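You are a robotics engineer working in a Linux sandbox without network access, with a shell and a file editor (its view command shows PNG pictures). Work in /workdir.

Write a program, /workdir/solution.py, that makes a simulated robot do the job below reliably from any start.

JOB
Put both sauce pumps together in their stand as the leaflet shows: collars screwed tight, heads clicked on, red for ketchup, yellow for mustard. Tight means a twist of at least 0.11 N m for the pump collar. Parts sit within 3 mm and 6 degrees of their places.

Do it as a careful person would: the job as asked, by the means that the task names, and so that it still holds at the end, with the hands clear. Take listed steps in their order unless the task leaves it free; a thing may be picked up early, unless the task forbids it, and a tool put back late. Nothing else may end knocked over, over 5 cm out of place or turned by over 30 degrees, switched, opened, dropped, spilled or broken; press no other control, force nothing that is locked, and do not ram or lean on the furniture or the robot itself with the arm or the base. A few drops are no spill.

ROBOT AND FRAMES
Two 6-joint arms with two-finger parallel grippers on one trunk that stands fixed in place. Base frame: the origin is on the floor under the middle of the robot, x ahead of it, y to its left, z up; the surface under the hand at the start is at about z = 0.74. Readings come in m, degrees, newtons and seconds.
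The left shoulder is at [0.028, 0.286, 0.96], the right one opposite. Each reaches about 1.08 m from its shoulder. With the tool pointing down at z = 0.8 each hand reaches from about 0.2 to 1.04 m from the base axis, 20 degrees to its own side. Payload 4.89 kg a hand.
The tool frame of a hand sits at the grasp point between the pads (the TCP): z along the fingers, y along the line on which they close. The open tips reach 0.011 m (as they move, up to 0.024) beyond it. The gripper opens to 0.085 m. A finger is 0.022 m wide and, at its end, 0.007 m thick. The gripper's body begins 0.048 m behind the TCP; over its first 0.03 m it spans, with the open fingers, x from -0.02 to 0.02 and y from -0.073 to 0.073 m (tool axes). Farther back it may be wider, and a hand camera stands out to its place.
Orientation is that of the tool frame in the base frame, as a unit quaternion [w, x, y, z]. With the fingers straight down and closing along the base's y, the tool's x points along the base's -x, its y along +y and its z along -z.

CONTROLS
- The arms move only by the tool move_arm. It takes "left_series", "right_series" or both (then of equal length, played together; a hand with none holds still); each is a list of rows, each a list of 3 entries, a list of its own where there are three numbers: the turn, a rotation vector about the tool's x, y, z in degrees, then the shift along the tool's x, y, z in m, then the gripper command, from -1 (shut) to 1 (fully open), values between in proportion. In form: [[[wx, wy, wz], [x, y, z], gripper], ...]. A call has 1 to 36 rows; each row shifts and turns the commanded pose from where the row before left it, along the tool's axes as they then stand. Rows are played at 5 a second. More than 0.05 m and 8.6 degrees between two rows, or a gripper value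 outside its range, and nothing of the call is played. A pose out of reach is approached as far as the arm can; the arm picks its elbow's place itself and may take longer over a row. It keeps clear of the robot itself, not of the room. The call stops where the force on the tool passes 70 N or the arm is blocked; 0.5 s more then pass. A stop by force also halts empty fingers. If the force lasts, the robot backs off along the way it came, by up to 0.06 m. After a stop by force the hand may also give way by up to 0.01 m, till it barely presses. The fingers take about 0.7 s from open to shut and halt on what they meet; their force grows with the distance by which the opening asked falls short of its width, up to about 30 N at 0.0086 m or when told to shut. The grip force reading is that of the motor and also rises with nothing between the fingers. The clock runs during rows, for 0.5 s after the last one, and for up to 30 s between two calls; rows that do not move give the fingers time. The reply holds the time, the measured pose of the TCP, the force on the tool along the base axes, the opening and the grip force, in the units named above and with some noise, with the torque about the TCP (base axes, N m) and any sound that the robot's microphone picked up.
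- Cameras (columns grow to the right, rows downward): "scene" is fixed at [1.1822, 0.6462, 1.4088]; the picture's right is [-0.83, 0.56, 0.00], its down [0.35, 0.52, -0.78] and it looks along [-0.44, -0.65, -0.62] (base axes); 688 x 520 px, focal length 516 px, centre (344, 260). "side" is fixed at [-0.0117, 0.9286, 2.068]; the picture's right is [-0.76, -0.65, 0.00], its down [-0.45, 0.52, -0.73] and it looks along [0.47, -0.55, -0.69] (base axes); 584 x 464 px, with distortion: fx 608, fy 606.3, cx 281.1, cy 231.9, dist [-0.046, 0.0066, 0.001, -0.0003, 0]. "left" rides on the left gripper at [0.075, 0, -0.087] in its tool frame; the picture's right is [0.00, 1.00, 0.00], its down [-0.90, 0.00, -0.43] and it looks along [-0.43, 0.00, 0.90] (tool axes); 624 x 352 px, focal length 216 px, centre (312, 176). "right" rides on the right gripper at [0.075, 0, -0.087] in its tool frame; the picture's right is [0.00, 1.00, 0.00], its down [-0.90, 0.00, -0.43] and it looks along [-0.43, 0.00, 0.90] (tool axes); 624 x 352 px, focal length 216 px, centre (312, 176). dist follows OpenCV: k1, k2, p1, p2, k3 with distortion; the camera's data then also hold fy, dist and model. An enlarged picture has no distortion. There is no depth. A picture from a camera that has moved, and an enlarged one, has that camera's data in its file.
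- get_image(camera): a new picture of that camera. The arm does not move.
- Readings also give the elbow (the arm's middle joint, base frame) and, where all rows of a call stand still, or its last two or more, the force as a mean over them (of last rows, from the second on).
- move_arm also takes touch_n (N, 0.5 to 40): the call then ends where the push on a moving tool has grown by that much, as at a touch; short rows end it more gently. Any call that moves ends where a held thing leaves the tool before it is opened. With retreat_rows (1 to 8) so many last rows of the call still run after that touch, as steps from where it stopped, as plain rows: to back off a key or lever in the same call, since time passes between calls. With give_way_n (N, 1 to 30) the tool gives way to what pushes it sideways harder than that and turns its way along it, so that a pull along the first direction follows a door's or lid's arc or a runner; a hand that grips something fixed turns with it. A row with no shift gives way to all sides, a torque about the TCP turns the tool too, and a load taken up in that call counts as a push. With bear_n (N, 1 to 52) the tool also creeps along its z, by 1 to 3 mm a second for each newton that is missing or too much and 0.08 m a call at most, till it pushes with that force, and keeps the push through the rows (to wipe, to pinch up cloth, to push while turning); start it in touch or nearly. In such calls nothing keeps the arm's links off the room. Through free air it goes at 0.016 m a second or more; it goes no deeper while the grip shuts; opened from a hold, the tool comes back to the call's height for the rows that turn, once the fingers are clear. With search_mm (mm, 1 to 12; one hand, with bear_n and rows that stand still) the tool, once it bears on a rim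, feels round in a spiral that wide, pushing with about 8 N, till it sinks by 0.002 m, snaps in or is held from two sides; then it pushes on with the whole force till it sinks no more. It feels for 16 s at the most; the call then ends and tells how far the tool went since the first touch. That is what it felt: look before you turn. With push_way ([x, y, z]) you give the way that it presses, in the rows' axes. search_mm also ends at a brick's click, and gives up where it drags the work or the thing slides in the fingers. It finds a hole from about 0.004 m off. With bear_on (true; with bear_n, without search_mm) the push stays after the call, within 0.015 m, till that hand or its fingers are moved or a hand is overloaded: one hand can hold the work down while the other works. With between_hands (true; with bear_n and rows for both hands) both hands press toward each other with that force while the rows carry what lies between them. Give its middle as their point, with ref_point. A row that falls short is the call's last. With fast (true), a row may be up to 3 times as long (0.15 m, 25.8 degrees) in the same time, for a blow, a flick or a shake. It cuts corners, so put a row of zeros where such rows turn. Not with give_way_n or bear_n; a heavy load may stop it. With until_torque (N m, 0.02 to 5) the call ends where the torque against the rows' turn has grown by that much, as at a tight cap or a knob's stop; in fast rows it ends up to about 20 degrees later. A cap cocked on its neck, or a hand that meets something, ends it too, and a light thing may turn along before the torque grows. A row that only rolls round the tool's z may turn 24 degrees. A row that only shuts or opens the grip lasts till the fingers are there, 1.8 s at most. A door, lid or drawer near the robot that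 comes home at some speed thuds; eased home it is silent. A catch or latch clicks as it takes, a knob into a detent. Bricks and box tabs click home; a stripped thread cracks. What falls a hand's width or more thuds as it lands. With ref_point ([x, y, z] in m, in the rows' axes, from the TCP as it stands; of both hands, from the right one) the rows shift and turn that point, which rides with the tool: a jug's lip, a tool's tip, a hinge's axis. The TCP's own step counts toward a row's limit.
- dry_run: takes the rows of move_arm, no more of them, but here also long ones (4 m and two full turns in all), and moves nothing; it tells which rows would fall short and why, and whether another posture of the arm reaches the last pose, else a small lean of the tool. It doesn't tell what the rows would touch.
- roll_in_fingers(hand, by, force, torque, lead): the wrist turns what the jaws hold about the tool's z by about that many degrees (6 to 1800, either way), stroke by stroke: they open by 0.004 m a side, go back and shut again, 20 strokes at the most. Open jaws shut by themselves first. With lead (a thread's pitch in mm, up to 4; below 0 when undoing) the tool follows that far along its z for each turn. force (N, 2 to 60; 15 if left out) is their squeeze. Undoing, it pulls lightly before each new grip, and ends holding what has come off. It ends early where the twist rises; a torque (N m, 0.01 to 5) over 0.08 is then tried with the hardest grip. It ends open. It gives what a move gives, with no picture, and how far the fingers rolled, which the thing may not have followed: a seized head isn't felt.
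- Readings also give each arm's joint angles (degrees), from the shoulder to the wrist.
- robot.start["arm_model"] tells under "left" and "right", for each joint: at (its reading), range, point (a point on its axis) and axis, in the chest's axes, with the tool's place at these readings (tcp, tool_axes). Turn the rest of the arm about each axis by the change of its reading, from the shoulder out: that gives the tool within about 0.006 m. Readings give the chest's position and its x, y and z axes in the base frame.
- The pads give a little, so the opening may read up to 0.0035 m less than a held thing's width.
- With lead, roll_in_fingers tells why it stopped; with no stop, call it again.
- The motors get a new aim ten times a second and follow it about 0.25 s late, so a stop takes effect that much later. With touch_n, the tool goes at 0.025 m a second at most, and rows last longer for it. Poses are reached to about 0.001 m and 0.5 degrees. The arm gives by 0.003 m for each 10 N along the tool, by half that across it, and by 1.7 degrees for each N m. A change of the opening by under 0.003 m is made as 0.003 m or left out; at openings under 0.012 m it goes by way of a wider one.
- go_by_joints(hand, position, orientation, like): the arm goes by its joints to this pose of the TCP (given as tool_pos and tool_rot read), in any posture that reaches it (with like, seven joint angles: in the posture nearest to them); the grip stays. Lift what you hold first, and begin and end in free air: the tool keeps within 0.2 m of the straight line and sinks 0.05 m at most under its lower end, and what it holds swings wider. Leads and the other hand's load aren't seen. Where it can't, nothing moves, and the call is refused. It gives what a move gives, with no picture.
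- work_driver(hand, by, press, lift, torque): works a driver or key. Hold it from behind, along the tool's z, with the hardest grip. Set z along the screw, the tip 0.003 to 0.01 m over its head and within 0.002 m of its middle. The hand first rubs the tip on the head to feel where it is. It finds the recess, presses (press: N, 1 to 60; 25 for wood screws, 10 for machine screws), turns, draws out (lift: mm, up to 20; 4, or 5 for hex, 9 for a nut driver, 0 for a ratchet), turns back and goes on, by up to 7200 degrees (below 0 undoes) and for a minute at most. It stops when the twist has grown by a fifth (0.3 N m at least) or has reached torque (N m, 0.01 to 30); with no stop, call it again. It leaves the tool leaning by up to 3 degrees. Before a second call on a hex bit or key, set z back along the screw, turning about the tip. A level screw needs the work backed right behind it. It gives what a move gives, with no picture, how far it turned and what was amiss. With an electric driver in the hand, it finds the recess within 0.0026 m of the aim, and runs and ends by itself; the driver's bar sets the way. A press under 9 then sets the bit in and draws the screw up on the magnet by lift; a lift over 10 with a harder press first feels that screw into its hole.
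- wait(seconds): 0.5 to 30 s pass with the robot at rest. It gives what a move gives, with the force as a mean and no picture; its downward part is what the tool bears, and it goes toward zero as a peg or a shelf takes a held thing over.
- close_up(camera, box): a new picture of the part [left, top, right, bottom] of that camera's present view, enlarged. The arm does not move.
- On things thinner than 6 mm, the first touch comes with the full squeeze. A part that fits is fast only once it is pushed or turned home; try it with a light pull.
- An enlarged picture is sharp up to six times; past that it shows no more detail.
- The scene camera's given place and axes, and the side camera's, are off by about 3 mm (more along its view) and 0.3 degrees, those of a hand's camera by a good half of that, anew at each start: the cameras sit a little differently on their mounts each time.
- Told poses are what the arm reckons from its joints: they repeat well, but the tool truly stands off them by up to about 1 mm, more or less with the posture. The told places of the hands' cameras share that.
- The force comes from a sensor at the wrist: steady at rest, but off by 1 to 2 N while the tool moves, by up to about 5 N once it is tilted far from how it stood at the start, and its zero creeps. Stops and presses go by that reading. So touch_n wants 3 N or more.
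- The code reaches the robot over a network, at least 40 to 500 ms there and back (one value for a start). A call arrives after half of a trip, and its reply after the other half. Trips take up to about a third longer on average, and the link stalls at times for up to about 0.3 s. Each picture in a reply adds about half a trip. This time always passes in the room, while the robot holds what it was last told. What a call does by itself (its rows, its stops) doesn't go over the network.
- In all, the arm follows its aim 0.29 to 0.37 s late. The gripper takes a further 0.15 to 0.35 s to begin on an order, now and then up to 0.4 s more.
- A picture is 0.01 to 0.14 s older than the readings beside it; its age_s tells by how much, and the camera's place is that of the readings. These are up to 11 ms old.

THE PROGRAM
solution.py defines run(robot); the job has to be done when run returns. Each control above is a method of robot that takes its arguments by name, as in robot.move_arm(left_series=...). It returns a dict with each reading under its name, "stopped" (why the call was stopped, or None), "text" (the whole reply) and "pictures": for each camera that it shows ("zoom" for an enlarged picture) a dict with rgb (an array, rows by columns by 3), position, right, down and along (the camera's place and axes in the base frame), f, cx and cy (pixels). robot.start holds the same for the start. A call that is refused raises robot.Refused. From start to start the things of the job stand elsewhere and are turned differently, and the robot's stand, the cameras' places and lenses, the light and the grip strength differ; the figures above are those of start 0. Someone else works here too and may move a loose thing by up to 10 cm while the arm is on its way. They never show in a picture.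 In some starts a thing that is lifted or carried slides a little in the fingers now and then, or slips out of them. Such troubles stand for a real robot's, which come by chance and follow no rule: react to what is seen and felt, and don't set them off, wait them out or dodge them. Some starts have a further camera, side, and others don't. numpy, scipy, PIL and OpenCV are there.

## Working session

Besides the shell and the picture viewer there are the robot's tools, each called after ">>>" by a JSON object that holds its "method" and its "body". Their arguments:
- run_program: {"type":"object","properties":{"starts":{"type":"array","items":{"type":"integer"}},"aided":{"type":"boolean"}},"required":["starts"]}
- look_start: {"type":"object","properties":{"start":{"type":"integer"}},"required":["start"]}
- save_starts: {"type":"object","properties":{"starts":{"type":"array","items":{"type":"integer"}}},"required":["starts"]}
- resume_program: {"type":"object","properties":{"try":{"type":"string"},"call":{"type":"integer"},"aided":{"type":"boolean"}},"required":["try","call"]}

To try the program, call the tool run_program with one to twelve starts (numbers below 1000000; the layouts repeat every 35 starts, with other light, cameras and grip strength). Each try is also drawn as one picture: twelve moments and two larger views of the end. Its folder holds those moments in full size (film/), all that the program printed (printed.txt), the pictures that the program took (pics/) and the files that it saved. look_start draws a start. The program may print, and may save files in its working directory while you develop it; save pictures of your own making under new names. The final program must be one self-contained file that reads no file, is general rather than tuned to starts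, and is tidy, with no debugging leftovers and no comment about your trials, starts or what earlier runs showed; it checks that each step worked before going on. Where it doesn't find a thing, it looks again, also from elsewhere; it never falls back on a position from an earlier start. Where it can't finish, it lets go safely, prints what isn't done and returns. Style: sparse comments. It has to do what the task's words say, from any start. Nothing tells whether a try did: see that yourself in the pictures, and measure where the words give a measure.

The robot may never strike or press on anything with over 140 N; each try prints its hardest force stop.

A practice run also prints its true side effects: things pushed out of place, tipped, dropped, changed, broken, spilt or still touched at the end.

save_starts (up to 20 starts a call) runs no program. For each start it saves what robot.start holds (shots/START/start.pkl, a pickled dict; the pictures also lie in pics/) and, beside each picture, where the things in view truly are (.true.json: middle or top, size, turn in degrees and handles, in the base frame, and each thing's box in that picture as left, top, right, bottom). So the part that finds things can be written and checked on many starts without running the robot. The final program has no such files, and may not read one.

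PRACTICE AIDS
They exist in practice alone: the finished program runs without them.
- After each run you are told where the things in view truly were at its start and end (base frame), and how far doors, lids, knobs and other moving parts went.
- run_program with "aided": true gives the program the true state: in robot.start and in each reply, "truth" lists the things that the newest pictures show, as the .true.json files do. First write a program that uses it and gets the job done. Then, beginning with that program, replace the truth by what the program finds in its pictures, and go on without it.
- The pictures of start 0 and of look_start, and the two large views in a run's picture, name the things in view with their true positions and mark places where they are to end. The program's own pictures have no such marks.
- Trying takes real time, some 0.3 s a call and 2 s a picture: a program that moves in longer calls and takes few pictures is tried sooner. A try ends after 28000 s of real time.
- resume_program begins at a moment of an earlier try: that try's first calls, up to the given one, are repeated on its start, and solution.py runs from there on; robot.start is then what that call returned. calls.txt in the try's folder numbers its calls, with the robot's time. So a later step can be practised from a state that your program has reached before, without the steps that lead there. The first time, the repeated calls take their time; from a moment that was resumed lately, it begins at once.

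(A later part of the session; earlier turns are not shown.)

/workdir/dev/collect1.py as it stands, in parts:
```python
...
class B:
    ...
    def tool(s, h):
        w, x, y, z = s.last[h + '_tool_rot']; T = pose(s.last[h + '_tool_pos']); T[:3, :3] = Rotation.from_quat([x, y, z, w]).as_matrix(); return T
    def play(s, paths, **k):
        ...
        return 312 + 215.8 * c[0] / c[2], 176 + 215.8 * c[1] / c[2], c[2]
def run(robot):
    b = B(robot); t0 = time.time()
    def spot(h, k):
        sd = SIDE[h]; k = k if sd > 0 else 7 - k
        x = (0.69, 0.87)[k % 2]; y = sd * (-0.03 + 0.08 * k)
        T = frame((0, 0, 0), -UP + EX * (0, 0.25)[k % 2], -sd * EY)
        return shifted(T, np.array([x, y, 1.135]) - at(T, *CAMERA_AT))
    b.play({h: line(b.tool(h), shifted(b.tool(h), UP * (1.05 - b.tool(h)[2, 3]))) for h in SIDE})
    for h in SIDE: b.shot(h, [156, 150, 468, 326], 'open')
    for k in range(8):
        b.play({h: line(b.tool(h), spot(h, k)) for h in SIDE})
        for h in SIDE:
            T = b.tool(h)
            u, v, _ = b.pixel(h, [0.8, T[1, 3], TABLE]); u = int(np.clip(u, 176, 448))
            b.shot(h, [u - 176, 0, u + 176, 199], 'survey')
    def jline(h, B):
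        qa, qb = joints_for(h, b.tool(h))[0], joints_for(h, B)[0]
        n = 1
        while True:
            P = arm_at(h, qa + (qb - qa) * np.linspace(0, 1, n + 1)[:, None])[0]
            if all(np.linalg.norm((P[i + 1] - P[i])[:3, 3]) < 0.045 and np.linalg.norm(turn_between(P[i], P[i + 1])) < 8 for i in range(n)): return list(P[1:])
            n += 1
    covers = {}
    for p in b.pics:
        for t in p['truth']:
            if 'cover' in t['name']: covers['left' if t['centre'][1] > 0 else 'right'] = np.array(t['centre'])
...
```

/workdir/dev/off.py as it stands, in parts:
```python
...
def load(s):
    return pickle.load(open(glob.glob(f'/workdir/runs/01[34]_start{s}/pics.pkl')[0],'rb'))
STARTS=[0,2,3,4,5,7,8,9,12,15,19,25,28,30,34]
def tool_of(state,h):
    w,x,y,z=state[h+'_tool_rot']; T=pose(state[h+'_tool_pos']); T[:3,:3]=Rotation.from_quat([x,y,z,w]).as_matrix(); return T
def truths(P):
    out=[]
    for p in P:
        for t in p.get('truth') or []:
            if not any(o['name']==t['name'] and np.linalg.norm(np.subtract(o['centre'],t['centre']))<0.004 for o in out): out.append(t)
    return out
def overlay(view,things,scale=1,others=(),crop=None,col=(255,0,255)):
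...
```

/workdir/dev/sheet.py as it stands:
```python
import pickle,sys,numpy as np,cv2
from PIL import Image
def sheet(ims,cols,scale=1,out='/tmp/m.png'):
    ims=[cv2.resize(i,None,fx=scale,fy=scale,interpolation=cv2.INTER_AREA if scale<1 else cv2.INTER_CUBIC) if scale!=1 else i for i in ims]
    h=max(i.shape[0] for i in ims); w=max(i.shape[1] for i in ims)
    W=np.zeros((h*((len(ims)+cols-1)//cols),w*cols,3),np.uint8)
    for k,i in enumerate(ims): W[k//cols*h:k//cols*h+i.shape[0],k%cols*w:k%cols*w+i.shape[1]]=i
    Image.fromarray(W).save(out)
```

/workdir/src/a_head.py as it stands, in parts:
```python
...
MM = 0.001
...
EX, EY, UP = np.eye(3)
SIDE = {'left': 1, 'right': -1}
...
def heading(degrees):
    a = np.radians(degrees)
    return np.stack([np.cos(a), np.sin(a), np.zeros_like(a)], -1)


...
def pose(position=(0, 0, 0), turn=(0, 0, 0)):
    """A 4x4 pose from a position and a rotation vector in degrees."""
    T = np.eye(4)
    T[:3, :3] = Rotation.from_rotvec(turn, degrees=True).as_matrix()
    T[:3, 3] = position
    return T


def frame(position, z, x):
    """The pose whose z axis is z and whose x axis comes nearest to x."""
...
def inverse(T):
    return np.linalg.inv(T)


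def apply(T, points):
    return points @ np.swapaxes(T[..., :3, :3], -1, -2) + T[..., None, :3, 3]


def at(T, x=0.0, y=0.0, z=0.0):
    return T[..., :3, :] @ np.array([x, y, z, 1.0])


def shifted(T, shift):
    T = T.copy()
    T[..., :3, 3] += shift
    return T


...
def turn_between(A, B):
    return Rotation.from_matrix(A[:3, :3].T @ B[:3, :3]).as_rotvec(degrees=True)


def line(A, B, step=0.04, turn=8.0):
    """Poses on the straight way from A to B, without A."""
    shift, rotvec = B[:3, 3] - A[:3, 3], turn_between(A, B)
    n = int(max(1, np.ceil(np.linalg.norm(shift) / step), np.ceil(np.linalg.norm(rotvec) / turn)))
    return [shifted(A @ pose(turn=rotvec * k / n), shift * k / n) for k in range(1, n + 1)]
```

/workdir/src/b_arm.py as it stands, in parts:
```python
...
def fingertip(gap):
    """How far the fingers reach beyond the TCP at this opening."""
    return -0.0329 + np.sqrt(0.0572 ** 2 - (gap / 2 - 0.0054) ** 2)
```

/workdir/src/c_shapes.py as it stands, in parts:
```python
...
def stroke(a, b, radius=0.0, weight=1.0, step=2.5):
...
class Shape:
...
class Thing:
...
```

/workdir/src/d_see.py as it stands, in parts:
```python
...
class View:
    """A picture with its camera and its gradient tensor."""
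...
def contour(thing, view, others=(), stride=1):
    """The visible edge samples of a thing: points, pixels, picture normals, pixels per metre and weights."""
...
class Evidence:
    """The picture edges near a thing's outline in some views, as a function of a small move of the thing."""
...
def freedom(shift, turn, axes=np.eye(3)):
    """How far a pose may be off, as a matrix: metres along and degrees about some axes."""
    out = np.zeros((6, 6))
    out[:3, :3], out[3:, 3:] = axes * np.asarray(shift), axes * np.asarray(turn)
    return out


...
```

View /tmp/m.png

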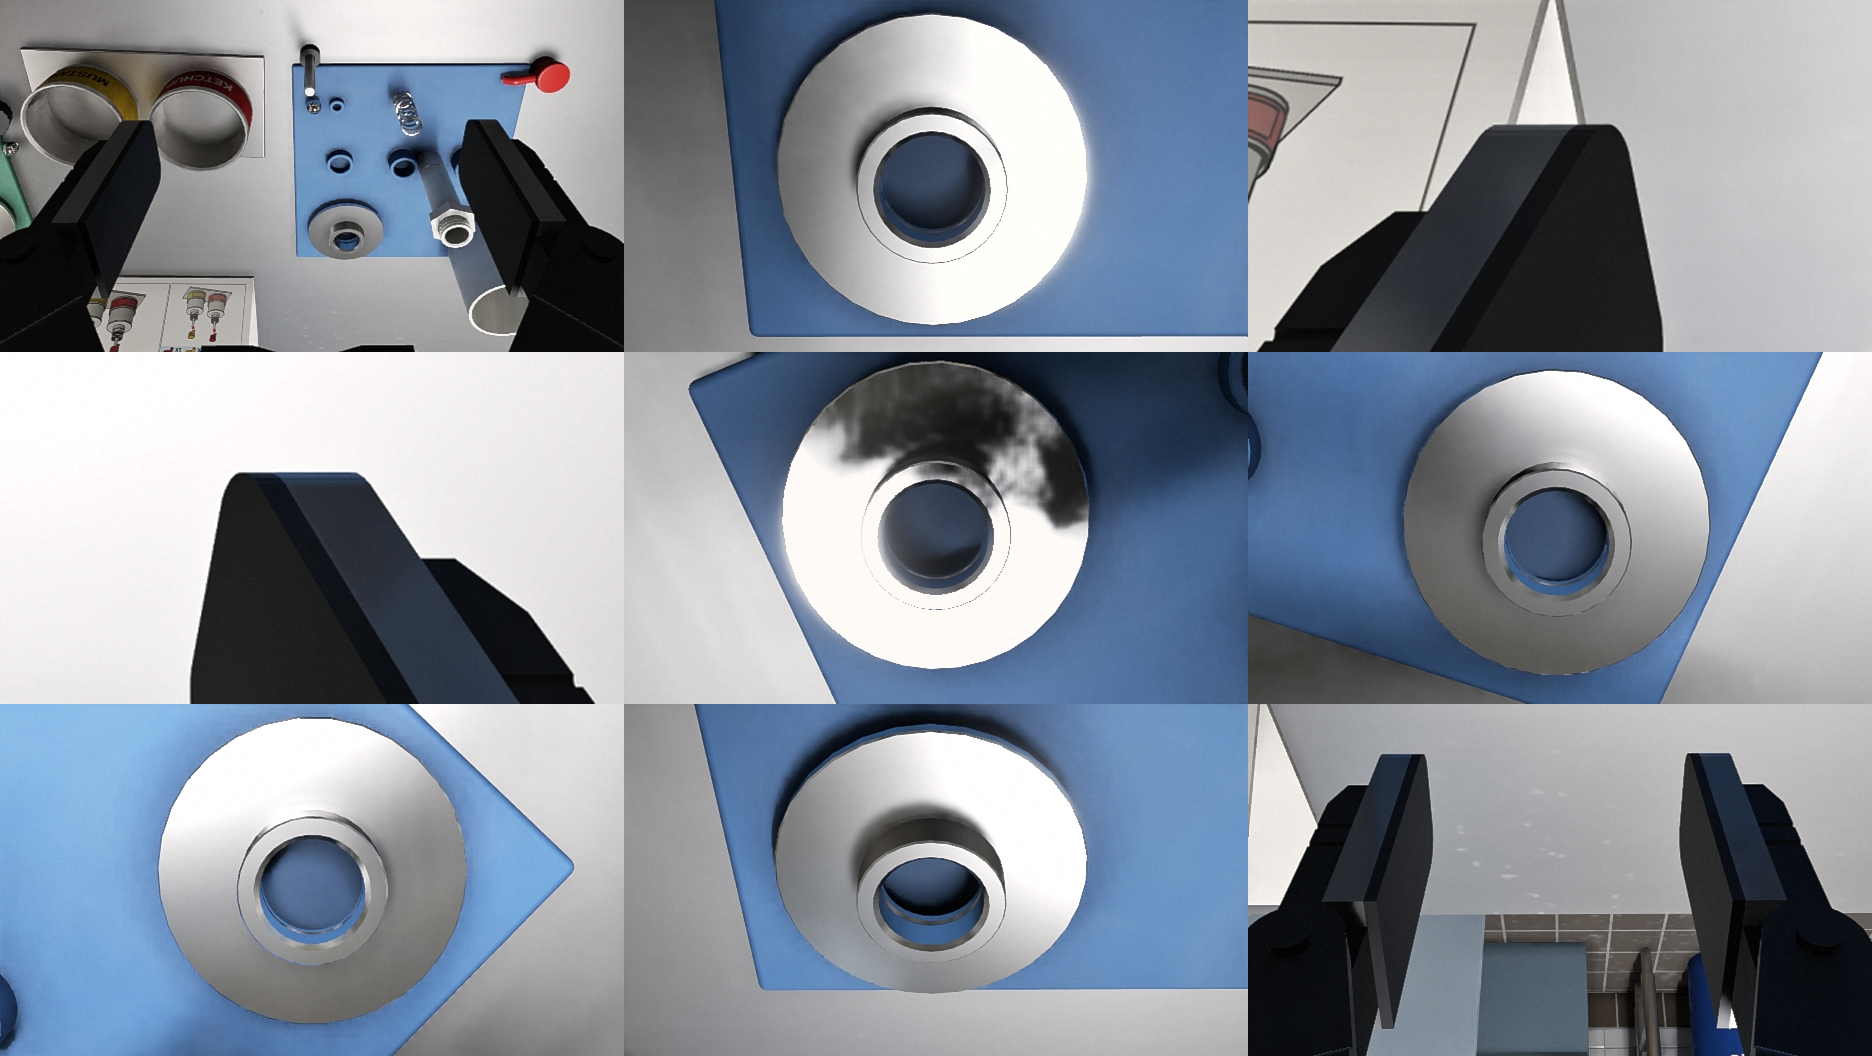

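```bash
cd /workdir; cat >> src/c_shapes.py <<'EOF'
def pads(gap):
    """The outline of the finger pads as the hand's own camera sees it."""
    tip, lines = fingertip(gap) / MM, []
    for side in (1, -1):
        inner, outer = side * gap / MM / 2, side * (gap / MM / 2 + 7.5)
        lines += [stroke((9.9, inner, tip - 0.9), (9.9, outer, tip - 0.9), weight=2, step=0.7),
                  stroke((7, inner, tip), (-7, inner, tip), step=1),
                  stroke((-11, inner, tip - 4), (-11, inner, tip - 30), step=1),
                  stroke((11, outer, tip - 4), (11, outer, tip - 12), step=1)]
    return Shape([], lines, 0)


EOF
cat > /tmp/t2.py <<'EOF'
exec(open('/workdir/dev/off.py').read())
ims=[];D=[]
for s in STARTS:
    P=load(s); TR=truths(P)
    for h in SIDE:
        res={}
        for tag in ('open','half','shut'):
            for p in P:
                if p['hand']==h and p['tag']==tag:
                    T=tool_of(p['state'],h); gap=p['state'][h+'_finger_gap']
                    v=View(p); t=Thing('pads',T.copy(),shape=pads(gap))
                    fit(t,[v],freedom(0.0025,0),tries=600)
                    res[tag]=(-(inverse(T)@t.T)[:3,3]*1000,t.score,gap)
                    if len(ims)<6 and s==5: ims.append(overlay(v,[t]))
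        C=[p for p in P if p['hand']==h and p['tag']=='cover']
        if len(C)<4: continue
        c=[np.array(t['centre']) for t in TR if 'cover' in t['name'] and t['centre'][1]*SIDE[h]>0][0]
        A=[];b=[];sc=[]
        for p in C:
            t=Thing('cover',pose(c-(0,0,0.011))); fit(t,[View(p)],freedom(0.003,0),tries=400)
            A.append(-tool_of(p['state'],h)[:3,:3]); b.append((t.middle-c)*1000); sc.append(t.score)
        A=np.array(A);b=np.array(b)
        M=np.vstack([np.hstack([a,np.eye(3)[:,:2]]) for a in A]); x=np.linalg.lstsq(M,b.ravel(),rcond=None)[0]
        print(s,h[0],'fingers',*[f'{r[0]}({r[1]:.2f})' for r in res.values()],'| cover',x[:3],'pos',x[3:],'res',(M@x-b.ravel()).std().round(2),np.mean(sc).round(2))
        D.append([x[:3]-r[0] for r in res.values()])
D=np.array(D);print(np.median(D,0),'\n',D.std(0))
sheet(ims,3)
EOF
python3 /tmp/t2.py
```

```text
2 l fingers [ 1.11 -2.55 -3.78](0.62) [ 1.03 -3.53 -3.65](0.73) [-0.74 -3.07 -0.42](0.49) | cover [ 1.52 -2.22 -6.54] pos [0.16 0.87] res 0.23 0.64
2 r fingers [-0.4   2.3   0.55](0.67) [0.2  2.15 0.59](0.72) [0.58 1.35 0.32](0.54) | cover [ 0.01  2.28 -1.79] pos [-0.42 -0.39] res 0.19 0.6
3 l fingers [0.04 2.81 0.58](0.64) [-0.1   2.99  0.49](0.73) [0.21 2.42 0.2 ](0.56) | cover [-0.81  1.83 -1.25] pos [ 1.96 -1.34] res 0.33 0.63
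3 r fingers [-1.44 -0.1   2.91](0.71) [-0.85 -0.4   2.66](0.77) [ 0.7  -1.11  0.42](0.53) | cover [-0.74 -0.03  0.88] pos [0.29 0.29] res 0.16 0.6
4 l fingers [-0.33  0.27  2.37](0.66) [0.45 0.02 2.24](0.76) [1.47 1.5  0.8 ](0.58) | cover [0.52 0.23 0.71] pos [0.92 0.75] res 0.29 0.64
4 r fingers [-0.29 -0.54  2.48](0.71) [-0.51 -0.23  2.67](0.77) [1.04 0.83 0.61](0.55) | cover [-0.16 -0.62  0.2 ] pos [ 0.34 -0.55] res 0.21 0.6
5 l fingers [-0.07 -0.31  0.85](0.65) [ 0.41 -0.19  0.67](0.73) [ 0.73 -0.74  0.44](0.56) | cover [ 1.    0.76 -1.94] pos [-0.43 -0.39] res 0.19 0.65
5 r fingers [-0.69 -0.08  2.76](0.70) [-0.67 -0.05  2.68](0.70) [-0.66 -0.93 -0.44](0.61) | cover [-0.72  0.1   0.27] pos [ 0.12 -0.6 ] res 0.26 0.61
7 l fingers [ 2.53  2.45 -5.56](0.64) [ 2.07  2.07 -5.28](0.76) [-0.64  1.61 -0.41](0.50) | cover [ 1.34  2.69 -7.41] pos [0.71 0.1 ] res 1.03 0.59
7 r fingers [-1.76 -0.95  1.55](0.68) [-1.4  -0.83  1.74](0.72) [-0.13  0.19 -0.08](0.54) | cover [-1.41 -1.03 -0.23] pos [-0.52 -0.25] res 0.26 0.62
9 l fingers [1.21 0.79 0.76](0.69) [1.21 1.16 0.01](0.76) [1.06 1.94 0.62](0.53) | cover [ 0.83  0.09 -2.05] pos [ 0.7  -1.94] res 0.2 0.64
9 r fingers [-2.26  0.55  1.59](0.70) [-1.63  0.41  1.35](0.74) [-0.39 -0.5  -0.23](0.51) | cover [-1.87  0.48 -0.1 ] pos [-0.4   0.48] res 0.16 0.58
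12 l fingers [-0.28  0.26  2.49](0.67) [-0.8   0.14  2.6 ](0.71) [ 0.81 -0.65  0.47](0.51) | cover [ 0.44  1.15 -0.13] pos [-0.15  1.17] res 0.2 0.63
12 r fingers [ 1.14  1.46 -0.41](0.68) [ 1.45  1.23 -0.65](0.73) [-1.02  2.28 -0.64](0.35) | cover [ 1.64  0.81 -2.92] pos [-0.23 -0.31] res 0.3 0.62
15 l fingers [1.4  0.26 0.62](0.64) [1.07 0.08 0.92](0.74) [ 1.26 -0.48  0.86](0.51) | cover [ 0.91 -0.32 -2.  ] pos [ 1.39 -0.52] res 0.19 0.64
15 r fingers [-0.67  0.42 -2.19](0.66) [-0.6   0.28 -2.5 ](0.77) [-1.39 -0.36 -0.79](0.52) | cover [-0.22  0.07 -3.74] pos [-0.43  0.54] res 0.21 0.61
19 l fingers [ 2.48  0.08 -2.76](0.68) [ 2.83  0.18 -3.03](0.76) [ 0.88 -0.81  0.52](0.54) | cover [ 2.16  1.28 -5.06] pos [ 1.07 -0.2 ] res 0.16 0.65
19 r fingers [ 1.09 -0.34  0.77](0.64) [ 1.06 -0.21  1.66](0.71) [-3.33  0.56 -1.85](0.66) | cover [ 1.75 -0.21 -0.96] pos [-0.61  0.22] res 0.15 0.62
25 l fingers [ 1.17 -0.08 -1.82](0.67) [ 0.42 -0.13 -1.15](0.72) [-0.19 -0.95 -0.1 ](0.59) | cover [ 1.47  1.02 -4.5 ] pos [-0.52  1.14] res 0.3 0.64
25 r fingers [-1.01  1.35  2.92](0.58) [0.55 1.21 0.31](0.52) [0.58 1.04 0.32](0.55) | cover [-3.02  0.21  5.  ] pos [ 0.2  -1.02] res 0.25 0.58
28 l fingers [-0.05  0.61  1.3 ](0.64) [0.14 0.56 2.2 ](0.72) [-4.11 -0.3  -2.3 ](0.64) | cover [ 1.35  0.91 -0.9 ] pos [-1.48 -0.07] res 0.23 0.63
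28 r fingers [0.35 0.54 2.91](0.70) [0.44 0.14 2.77](0.75) [ 1.67 -0.61  0.97](0.56) | cover [ 0.34 -0.04  0.86] pos [ 0.78 -0.52] res 0.29 0.61
34 l fingers [-0.24  0.6   1.24](0.63) [-0.48  0.69  0.93](0.75) [ 0.2  -0.24  0.01](0.59) | cover [-0.93  1.   -1.27] pos [ 1.02 -0.06] res 0.33 0.64
34 r fingers [-1.19  0.56  1.19](0.68) [-0.63  0.74  0.44](0.75) [-0.12 -0.18 -0.07](0.51) | cover [-0.5   0.95 -1.4 ] pos [-0.58  0.09] res 0.22 0.6
[[ 0.37  0.03 -2.29]
 [ 0.03  0.14 -2.16]
 [-0.36  0.89 -1.31]] 
 [[0.76 0.62 0.95]
 [0.92 0.67 1.48]
 [2.06 1.19 2.54]]
```

View /tmp/m.png

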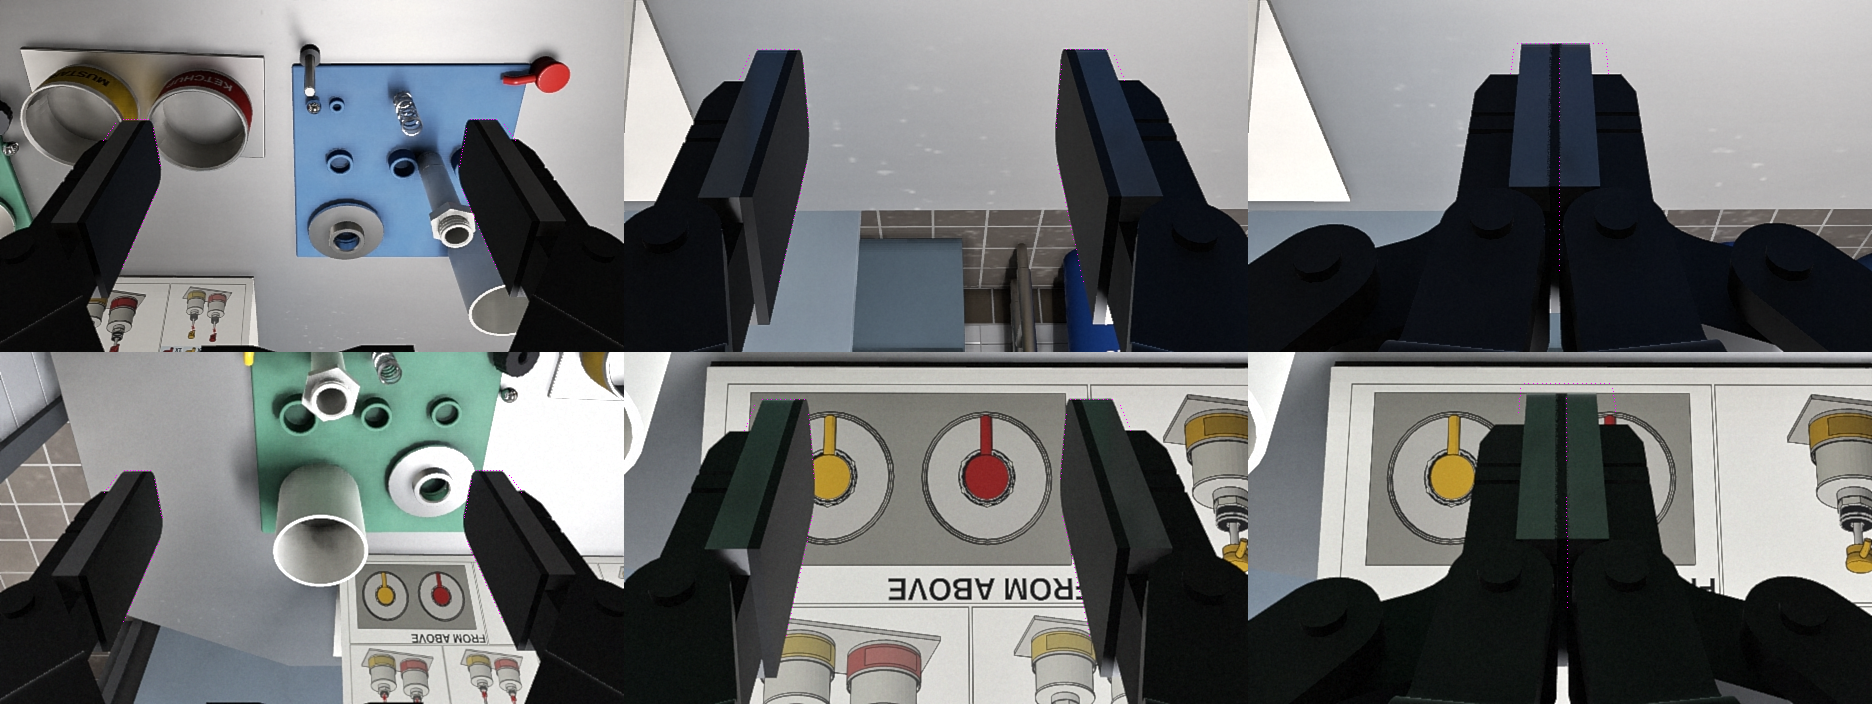

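```bash
cd /workdir; python3 - <<'EOF'
s=open('src/c_shapes.py').read()
s=s.replace("side * (gap / MM / 2 + 7.5)\n        lines","side * (gap / MM / 2 + 6.4)\n        lines")
open('src/c_shapes.py','w').write(s)
EOF
cat >> dev/off.py <<'EOF'
def residuals(t,views,groups,others=()):
    """median signed residual (mm, along 'outward' from the given ref) per edge group"""
    out=[]
    for g in groups:
        tt=Thing(t.kind,t.T,shape=Shape(t.shape.solids,[g],t.shape.height/MM))
        r=[]
        for v in views:
            pts,uv,nrm,gain,w=contour(tt,v,others)
            if len(pts)<3: continue
            E=Evidence(tt,[v],others,0.0015)
            if len(E.weight)!=len(pts): continue
            k=np.argmax(E.strength*np.exp(-0.5*(E.where/np.linalg.norm(gain,axis=1)[:,None]/0.0008)**2),1); i=np.arange(len(k))
            r.append(np.c_[apply(inverse(t.T),pts),gain@t.T[:3,:3],E.where[i,k],E.strength[i,k]])
        out.append(np.vstack(r) if r else np.zeros((0,8)))
    return out
EOF
cat > /tmp/t3.py <<'EOF'
exec(open('/workdir/dev/off.py').read())
for i in range(0,35,6):
    s=pickle.load(open(f'/workdir/shots/{i}/start.pkl','rb')); T=tool_of(s,'left'); p=s['pictures']['left']
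    print(np.round(at(inverse(T),*p['position'])*1000,1),np.round(T[:3,:3].T@p['along'],4)*1000,s['left_finger_gap'],s['right_finger_gap'])
CA=np.array([[0, 1, 0], [-0.9021, 0, -0.4314], [-0.4314, 0, 0.9021]])
R={};O=[]
for s in STARTS:
    P=load(s)
    for h in SIDE:
        res={}
        for tag in ('open','half'):
            for p in P:
                if p['hand']==h and p['tag']==tag:
                    gap=0.0852 if tag=='open' else p['state'][h+'_finger_gap']
                    v=View(p); v.eye=np.array([0.075,0,-0.087]); v.axes=CA
                    t=Thing('pads',np.eye(4),shape=pads(gap))
                    fit(t,[v],freedom((0.0015,0.0015,0.004),0,CA.T),tries=1500)
                    res[tag]=(-CA@t.T[:3,3]*1000,t.score,gap)
                    E=t.shape.edges; n=len(E)//2
                    cuts=np.cumsum([0,9,14,26,8]); 
                    gs=[np.vstack([E[a:b],E[n+a:n+b]]) for a,b in zip(cuts[:-1],cuts[1:])]
                    for k,r in enumerate(residuals(t,[v],gs)):
                        r=r[r[:,7]>0.4]; sg=np.sign(r[:,4]*r[:,1]) if k else np.sign(r[:,5])
                        R.setdefault((tag,k),[]).append(np.median(r[:,6]*sg/np.linalg.norm(r[:,3:6],axis=1))*1000)
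        print(s,h[0],*[f'{r[0]}({r[1]:.2f},{r[2]})' for r in res.values()]); O.append(res['open'][0])
print(np.mean(O,0),np.std(O,0))
for k,v in R.items(): print(k,np.nanmedian(v).round(3),np.nanstd(v).round(3))
EOF
python3 /tmp/t3.py
```

```text
[ 76.1  -0.3 -86.7] [-431.4   -0.2  902.1] 0.0853 0.0853
[ 74.3  -0.2 -86.9] [-429.7   -1.1  903. ] 0.0853 0.0853
[ 75.1   1.4 -87. ] [-430.6   -0.3  902.5] 0.0851 0.0851
[ 74.4   0.6 -86.9] [-429.9   -2.3  902.9] 0.0851 0.0851
[ 75.1  -1.1 -87. ] [-428.3   -1.7  903.7] 0.0853 0.0853
[ 74.6   1.  -87.1] [-431.1    0.6  902.3] 0.0852 0.0852
0 l [ 1.42 -0.28  1.87](0.71,0.0852)
0 r [ 1.63 -0.23  1.06](0.77,0.0852)
2 l [-1.62  0.48 -3.73](0.72,0.0852) [-1.72  0.39 -3.54](0.83,0.0425)
2 r [ 1.69 -0.02 -0.24](0.74,0.0852) [ 1.72 -0.1  -0.21](0.78,0.0432)
3 l [2.52 0.73 1.05](0.70,0.0852) [2.48 0.58 1.4 ](0.81,0.0425)
3 r [0.28 0.   2.63](0.76,0.0852) [ 0.24 -0.15  2.13](0.85,0.0425)
4 l [ 0.92 -1.13  2.22](0.74,0.0852) [ 0.85 -1.27  2.04](0.82,0.0431)
4 r [-0.71 -0.56  1.91](0.76,0.0852) [-0.66 -0.64  2.23](0.84,0.0431)
5 l [ 0.54 -0.98  0.45](0.74,0.0852) [ 0.64 -1.14  0.35](0.84,0.0431)
5 r [-0.36 -0.57  1.86](0.77,0.0852) [-0.29  0.43  1.45](0.66,0.0423)
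7 l [ 2.66  0.75 -5.13](0.73,0.0852) [ 2.72  0.67 -5.  ](0.85,0.0428)
7 r [-0.76  0.69  1.99](0.74,0.0852) [-0.76  0.54  1.65](0.80,0.0424)
8 l [-1.7   0.82 -0.43](0.75,0.0852)
8 r [ 1.06 -1.   -1.05](0.76,0.0852)
9 l [ 0.37 -0.7   0.83](0.76,0.0852) [ 0.39 -0.77  0.55](0.82,0.0424)
9 r [1.29 1.28 1.97](0.75,0.0852) [1.18 1.09 1.73](0.81,0.0424)
12 l [ 1.51 -1.11  2.61](0.71,0.0852) [ 1.46 -1.24  3.12](0.79,0.0431)
12 r [ 0.96 -0.62 -1.75](0.74,0.0852) [ 0.93 -0.77 -1.56](0.82,0.0429)
15 l [-0.09 -1.02  0.4 ](0.71,0.0852) [-0.06 -1.05  1.03](0.82,0.0427)
15 r [ 0.33  1.43 -2.43](0.71,0.0852) [ 0.29  1.36 -2.56](0.85,0.0432)
19 l [ 0.62 -0.74 -2.85](0.74,0.0852) [ 0.71 -0.84 -3.04](0.85,0.0424)
19 r [-0.1  -1.7  -0.13](0.70,0.0852) [-0.11 -1.81  0.16](0.76,0.0424)
25 l [ 1.36 -0.5  -1.71](0.73,0.0852) [ 1.35 -0.56 -1.2 ](0.80,0.0431)
25 r [-0.17  0.4   6.65](0.78,0.0852) [-0.17  0.17  6.31](0.78,0.0425)
28 l [ 1.04 -1.95  1.24](0.69,0.0852) [ 1.08 -2.12  1.34](0.81,0.0424)
28 r [ 0.03 -0.91  2.56](0.75,0.0852) [ 0.04 -1.01  2.73](0.84,0.0424)
30 l [-0.2  -0.87 -0.83](0.70,0.0852)
30 r [0.82 1.56 0.01](0.76,0.0852)
34 l [0.8  0.14 1.53](0.71,0.0852) [0.95 0.06 1.75](0.83,0.0425)
34 r [0.82 0.58 0.64](0.74,0.0852) [0.89 0.49 0.03](0.84,0.0425)
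[ 0.57 -0.2   0.44] [1.01 0.9  2.25]
('open', 0) -0.084 0.053
('open', 1) -0.275 0.058
('open', 2) 0.059 0.021
('open', 3) 0.055 0.043
('half', 0) -0.022 0.018
('half', 1) -0.13 0.05
('half', 2) 0.043 0.02
('half', 3) 0.134 0.055
```

```bash
cd /workdir; cat > /tmp/t4.py <<'EOF'
exec(open('/workdir/dev/off.py').read())
for s in (3,12):
    P=load(s)
    for h in SIDE:
        print(s,h)
        for p in P:
            if p['hand']==h and p['tag'] in('open','survey','cover'):
                T=tool_of(p['state'],h)
                print('  ',p['tag'],np.round(at(inverse(T),*p['position'])*1000,1),np.round(T[:3,:3].T@p['along'],4)*1000,np.round(T[:3,:3].T@p['right'],4)*1000,'world',np.round((p['position']-at(T,0.075,0,-0.087))*1000,1))
        if s==12: break
EOF
python3 /tmp/t4.py
```

```text
3 left
   open [ 73.9  -0.4 -87. ] [-431.3    0.3  902.3] [   1.  1000.     0.1] world [ 1.1 -0.4  0.1]
   survey [ 75.6  -1.3 -86.9] [-429.1   -0.7  903.3] [   1.2 1000.     1.3] world [ 1.3 -0.6 -0.1]
   survey [ 75.5  -1.  -86.8] [-431.    -1.7  902.4] [   2.  1000.     2.8] world [ 1.1 -0.5  0. ]
   survey [ 75.8  -1.6 -87. ] [-431.2    2.7  902.3] [   0.9 1000.    -2.6] world [ 1.6 -0.8  0. ]
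   survey [ 75.4  -0.7 -86.3] [-431.6   -2.9  902. ] [  1.5 999.9   3.9] world [ 0.8 -0.4 -0.5]
   survey [ 76.   -1.  -86.7] [-430.5   -0.1  902.6] [   1.4 1000.     0.8] world [ 1.  -1.  -0.3]
   survey [ 75.2  -1.1 -86.8] [-430.1   -1.6  902.8] [   0.2 1000.     1.8] world [ 1.1 -0.2  0.1]
   survey [ 75.6  -0.9 -86.9] [-430.5    0.   902.5] [  -0.8 1000.    -0.4] world [ 0.9 -0.6 -0.1]
   survey [ 75.1  -0.7 -86.6] [-431.    -4.1  902.3] [   1.1 1000.     5.1] world [ 0.8 -0.1 -0.3]
   cover [ 74.3  -0.1 -86.9] [-432.3    0.   901.8] [   1.1 1000.     0.5] world [ 0.7 -0.1 -0.1]
   cover [ 75.2  -1.3 -86.5] [-431.5   -2.5  902.2] [   0.9 1000.     3.1] world [ 1.2 -0.6 -0.5]
   cover [ 74.7   1.5 -86.6] [-430.5    2.5  902.6] [   1.8 1000.1   -2. ] world [ 1.6  0.2 -0.4]
   cover [ 75.6   1.  -86.7] [-429.6    2.4  903. ] [   1.3 1000.    -2.1] world [ 1.1 -0.4 -0.3]
   cover [ 74.4  -0.7 -86.8] [-432.5    1.6  901.6] [  -0.1 1000.    -1.9] world [ 0.6 -0.7  0.1]
3 right
   open [ 75.6   0.2 -87.8] [-432.     0.6  901.8] [   1.2 1000.    -0.1] world [-0.6  0.2  0.8]
   survey [ 75.4  -0.3 -87.3] [-431.8    4.   902. ] [   2.6 1000.    -3.2] world [-0.3  0.4  0.2]
   survey [ 75.2   0.2 -87.6] [-429.9    0.1  902.9] [   1.1 1000.     0.3] world [0.2 0.2 0.6]
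   survey [ 74.7  -0.4 -87.8] [-429.4    4.2  903.2] [  1.  999.9  -4.2] world [-0.6 -0.3  0.6]
   survey [ 75.3  -0.1 -87.6] [-430.2   -0.7  902.7] [   2.8 1000.     2. ] world [-0.1  0.3  0.6]
   survey [ 75.5  -0.2 -87.9] [-429.9    2.1  902.8] [   0.9 1000.    -1.9] world [-0.4  0.5  0.9]
   survey [ 75.3  -0.1 -88.2] [-430.1    1.5  902.8] [   0.4 1000.    -1.5] world [-0.1  0.3  1.2]
   survey [ 74.2  -0.4 -87.7] [-428.     3.6  903.7] [  -0.3 1000.    -4.2] world [-0.5 -0.8  0.6]
   survey [ 75.3   0.  -88.1] [-428.7    0.5  903.4] [   1.4 1000.     0.1] world [0.  0.3 1.1]
   cover [ 75.5   0.5 -88. ] [-429.8    1.5  902.9] [   2.7 1000.    -0.4] world [-0.5  0.5  1. ]
   cover [ 75.2   0.2 -87.8] [-430.2    2.   902.8] [   1.1 1000.    -1.7] world [0.1 0.3 0.8]
   cover [ 74.8   0.4 -87.6] [-430.4   -1.1  902.6] [   3.1 1000.     2.6] world [-0.3  0.3  0.6]
   cover [ 74.5   0.4 -88.3] [-429.1   -2.   903.2] [  -0.  1000.     2.1] world [-0.6  0.   1.3]
   cover [ 75.    0.5 -87.7] [-431.5    1.6  902.1] [   3.4 1000.    -0.1] world [-0.3  0.5  0.7]
12 left
   open [ 75.1   1.2 -86.7] [-430.6    0.   902.5] [   0.4 1000.     0.2] world [-0.1  1.2 -0.3]
   survey [ 73.9   0.1 -86.8] [-430.4   -1.4  902.6] [  -0.1 1000.     1.6] world [-0.1  1.1 -0.2]
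   survey [ 73.4   0.5 -87.1] [-430.1   -3.4  902.8] [  -0.  1000.     3.8] world [-0.5  1.6 -0.1]
   survey [ 73.6   0.1 -86.8] [-430.1    0.9  902.8] [   1.  1000.    -0.5] world [-0.1  1.4 -0.2]
   survey [ 74.2   0.4 -87. ] [-432.3   -1.6  901.7] [  -0.4 1000.     1.6] world [-0.4  0.8 -0.1]
   survey [ 73.7  -0.5 -86.7] [-431.     3.7  902.3] [   0.5 1000.    -3.8] world [ 0.5  1.3 -0.3]
   survey [ 73.9   0.9 -87.1] [-429.2   -4.3  903.2] [ -0.2 999.9   4.6] world [-0.9  1.1 -0.2]
   survey [ 73.8   0.  -86.7] [-430.9    1.5  902.4] [   0.3 1000.    -1.6] world [-0.   1.2 -0.3]
   survey [ 73.8   0.7 -86.7] [-430.8   -0.9  902.4] [  -0.2 1000.     0.9] world [-0.6  1.2 -0.4]
   cover [ 74.    0.6 -86.7] [-430.8   -1.1  902.5] [   0.3 1000.     1.3] world [-0.2  1.1 -0.3]
   cover [ 76.2   0.1 -86.9] [-430.1    1.5  902.8] [   1.1 1000.    -1.2] world [-0.3  1.2 -0.1]
   cover [ 75.5  -1.  -86.9] [-429.8   -0.6  902.9] [   1.1 1000.     1.2] world [-0.3  1.1 -0.1]
   cover [ 75.5   1.1 -86.6] [-428.4    1.1  903.6] [  -1.4 1000.    -1.8] world [-0.4  1.1 -0.5]
```

```bash
cd /workdir/src && python3 - <<'EOF'
s=open('/workdir/dev/collect1.py').read()
s=s[:s.index('def run(robot)')]+'''
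def run(robot):
    np.set_printoptions(precision=2,suppress=True)
    b = B(robot); h='left'; rng=np.random.default_rng(1)
    def err(G):
        T=b.tool(h); return np.r_[(T-G)[:3,3]*1000, turn_between(G,T)]
    G=frame((0.72,0.15,0.95),-UP,-EX)
    for k in range(5):
        G=frame(np.array((0.75,0.15,0.95))+rng.normal(size=3)*(0.04,0.04,0.01),-UP+rng.normal(size=3)*0.1,-heading(rng.uniform(-60,60)))
        b.play({h:line(b.tool(h),G)+[G]*(k%2)*2}); print('move',k%2*2,err(G))
        for i in range(2): b.last=robot.wait(seconds=0.5); print('  wait',err(G))
        b.play({h:[b.tool(h)]}); print('  zero',err(G))
        for i in range(2):
            b.play({h:[G]*2}); print('  corr',err(G))
        D=shifted(G,-UP*0.04)
        b.play({h:line(b.tool(h),D,0.01)+[D]},touch_n=8); print('  down',err(D))
        b.last=robot.wait(seconds=0.5); print('  wait',err(D))
'''
open('/workdir/dev/e9.py','w').write(s)
EOF
cat a_head.py b_arm.py ../dev/e9.py > ../solution.py
```

```text
(no output)
```

>>> {"method": "run_program", "body": {"starts": [3], "aided": true}}

```text
start 3: the program ran to its end; ended at 66 s after 40 calls; force stops 0; side effects: none; picture: runs/015_start3/film.png
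truly, at the start (base frame, m): sauce pump stand middle [0.811, 0.009, 0.765], turned -88.0 degrees; sauce jar middle [0.959, 0.417, 0.789], turned 152.0 degrees; steel jar cover middle [0.93, 0.225, 0.759], turned -90.0 degrees; pump barrel middle [0.825, 0.36, 0.801], turned -90.0 degrees; valve ball middle [0.853, 0.237, 0.756], turned -38.0 degrees; pump spring middle [0.715, 0.138, 0.75], turned 0.0 degrees; pump plunger middle [0.859, 0.304, 0.787], turned 40.0 degrees; sauce jar middle [0.998, -0.391, 0.789], turned 127.0 degrees; steel jar cover middle [0.93, -0.225, 0.759], turned -90.0 degrees; pump barrel middle [0.647, -0.234, 0.758], turned 111.0 degrees; valve ball middle [0.76, -0.154, 0.748], turned 2.0 degrees; pump spring middle [0.884, -0.394, 0.773], turned 22.0 degrees; pump plunger middle [0.646, -0.272, 0.748], turned -82.0 degrees; pump collar middle [0.738, 0.269, 0.756], turned 26.0 degrees; red pump head middle [0.74, 0.425, 0.754], turned -153.0 degrees; pump collar middle [0.75, -0.28, 0.756], turned -90.0 degrees
truly, at the end (base frame, m): sauce pump stand middle [0.811, 0.009, 0.765], turned -88.0 degrees; sauce jar middle [0.959, 0.417, 0.789], turned 152.0 degrees; steel jar cover middle [0.93, 0.225, 0.759], turned -90.0 degrees; pump barrel middle [0.825, 0.36, 0.801], turned -90.0 degrees; valve ball middle [0.853, 0.237, 0.756], turned -38.0 degrees; pump spring middle [0.715, 0.138, 0.75], turned 0.0 degrees; pump plunger middle [0.859, 0.304, 0.787], turned 40.0 degrees; sauce jar middle [0.998, -0.391, 0.789], turned 127.0 degrees; steel jar cover middle [0.93, -0.225, 0.759], turned -90.0 degrees; pump barrel middle [0.647, -0.234, 0.758], turned 111.0 degrees; valve ball middle [0.76, -0.154, 0.748], turned 2.0 degrees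; pump spring middle [0.884, -0.394, 0.773], turned 22.0 degrees; pump plunger middle [0.646, -0.272, 0.748], turned -82.0 degrees; pump collar middle [0.738, 0.269, 0.756], turned 26.0 degrees; red pump head middle [0.74, 0.425, 0.754], turned -153.0 degrees; pump collar middle [0.75, -0.28, 0.756], turned -90.0 degrees
move 0 [-0.12  0.04 -0.2  -0.31  0.17  0.01]
  wait [-0.12  0.14 -0.3  -0.21  0.2   0.12]
  wait [-0.12  0.14 -0.3  -0.21  0.2   0.12]
  zero [-0.12  0.14 -0.3  -0.21  0.2   0.12]
  corr [ 0.08 -0.46  0.6   0.32 -0.21 -0.01]
  corr [-0.32  0.54 -0.2  -0.21  0.2   0.12]
  down [ 0.78 -0.26  0.4  -0.26 -0.3  -0.03]
  wait [ 0.68 -0.26  0.5  -0.15 -0.26 -0.02]
move 2 [-0.24  0.02 -0.54  0.35 -0.02 -0.34]
  wait [-0.24  0.02 -0.74  0.35 -0.02 -0.34]
  wait [-0.24  0.02 -0.74  0.35 -0.02 -0.34]
  zero [-0.24  0.02 -0.74  0.35 -0.02 -0.34]
  corr [-0.24 -0.18  0.06 -0.22 -0.09  0.14]
  corr [-0.14 -0.18  0.16 -0.22 -0.09  0.14]
  down [0.56 0.52 0.06 0.32 0.08 0.13]
  wait [0.66 0.52 0.16 0.32 0.08 0.13]
move 0 [-0.52  0.05 -0.4   0.02 -0.07 -0.35]
  wait [-0.52  0.05 -0.3   0.02 -0.07 -0.21]
  wait [-0.52  0.05 -0.3   0.02 -0.07 -0.35]
  zero [-0.42  0.05 -0.2   0.02 -0.07 -0.35]
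  corr [-0.02 -0.55 -0.2   0.   -0.06  0.27]
  corr [ 0.78  0.15  0.    0.04  0.3  -0.1 ]
  down [-0.12  0.25  0.2  -0.07 -0.21 -0.09]
  wait [-0.12  0.25  0.2  -0.09 -0.1  -0.21]
move 2 [-0.28  0.14  0.43  0.06  0.12  0.05]
  wait [-0.28  0.04  0.43  0.07  0.11 -0.06]
  wait [-0.28  0.04  0.33  0.07  0.11 -0.06]
  zero [-0.28  0.04  0.43  0.07  0.11 -0.06]
  corr [-0.28 -0.26 -0.67  0.07  0.11 -0.06]
  corr [ 0.32  0.84  0.53  0.07  0.11 -0.06]
  down [ 0.32 -0.96 -0.67 -0.36 -0.14  0.02]
  wait [ 0.42 -0.96 -0.57 -0.36 -0.14  0.02]
move 0 [-0.25  0.91 -0.18  0.42  0.23  0.08]
  wait [-0.15  0.81 -0.08  0.42  0.23  0.08]
  wait [-0.15  0.81 -0.08  0.42  0.23  0.08]
  zero [-0.15  0.81 -0.08  0.42  0.23  0.08]
  corr [ 0.65 -0.09  0.02  0.    0.03  0.05]
  corr [-0.85  0.21  0.12  0.    0.03  0.05]
  down [0.55 0.01 0.42 0.   0.03 0.05]
  wait [0.55 0.01 0.52 0.   0.03 0.05]
```

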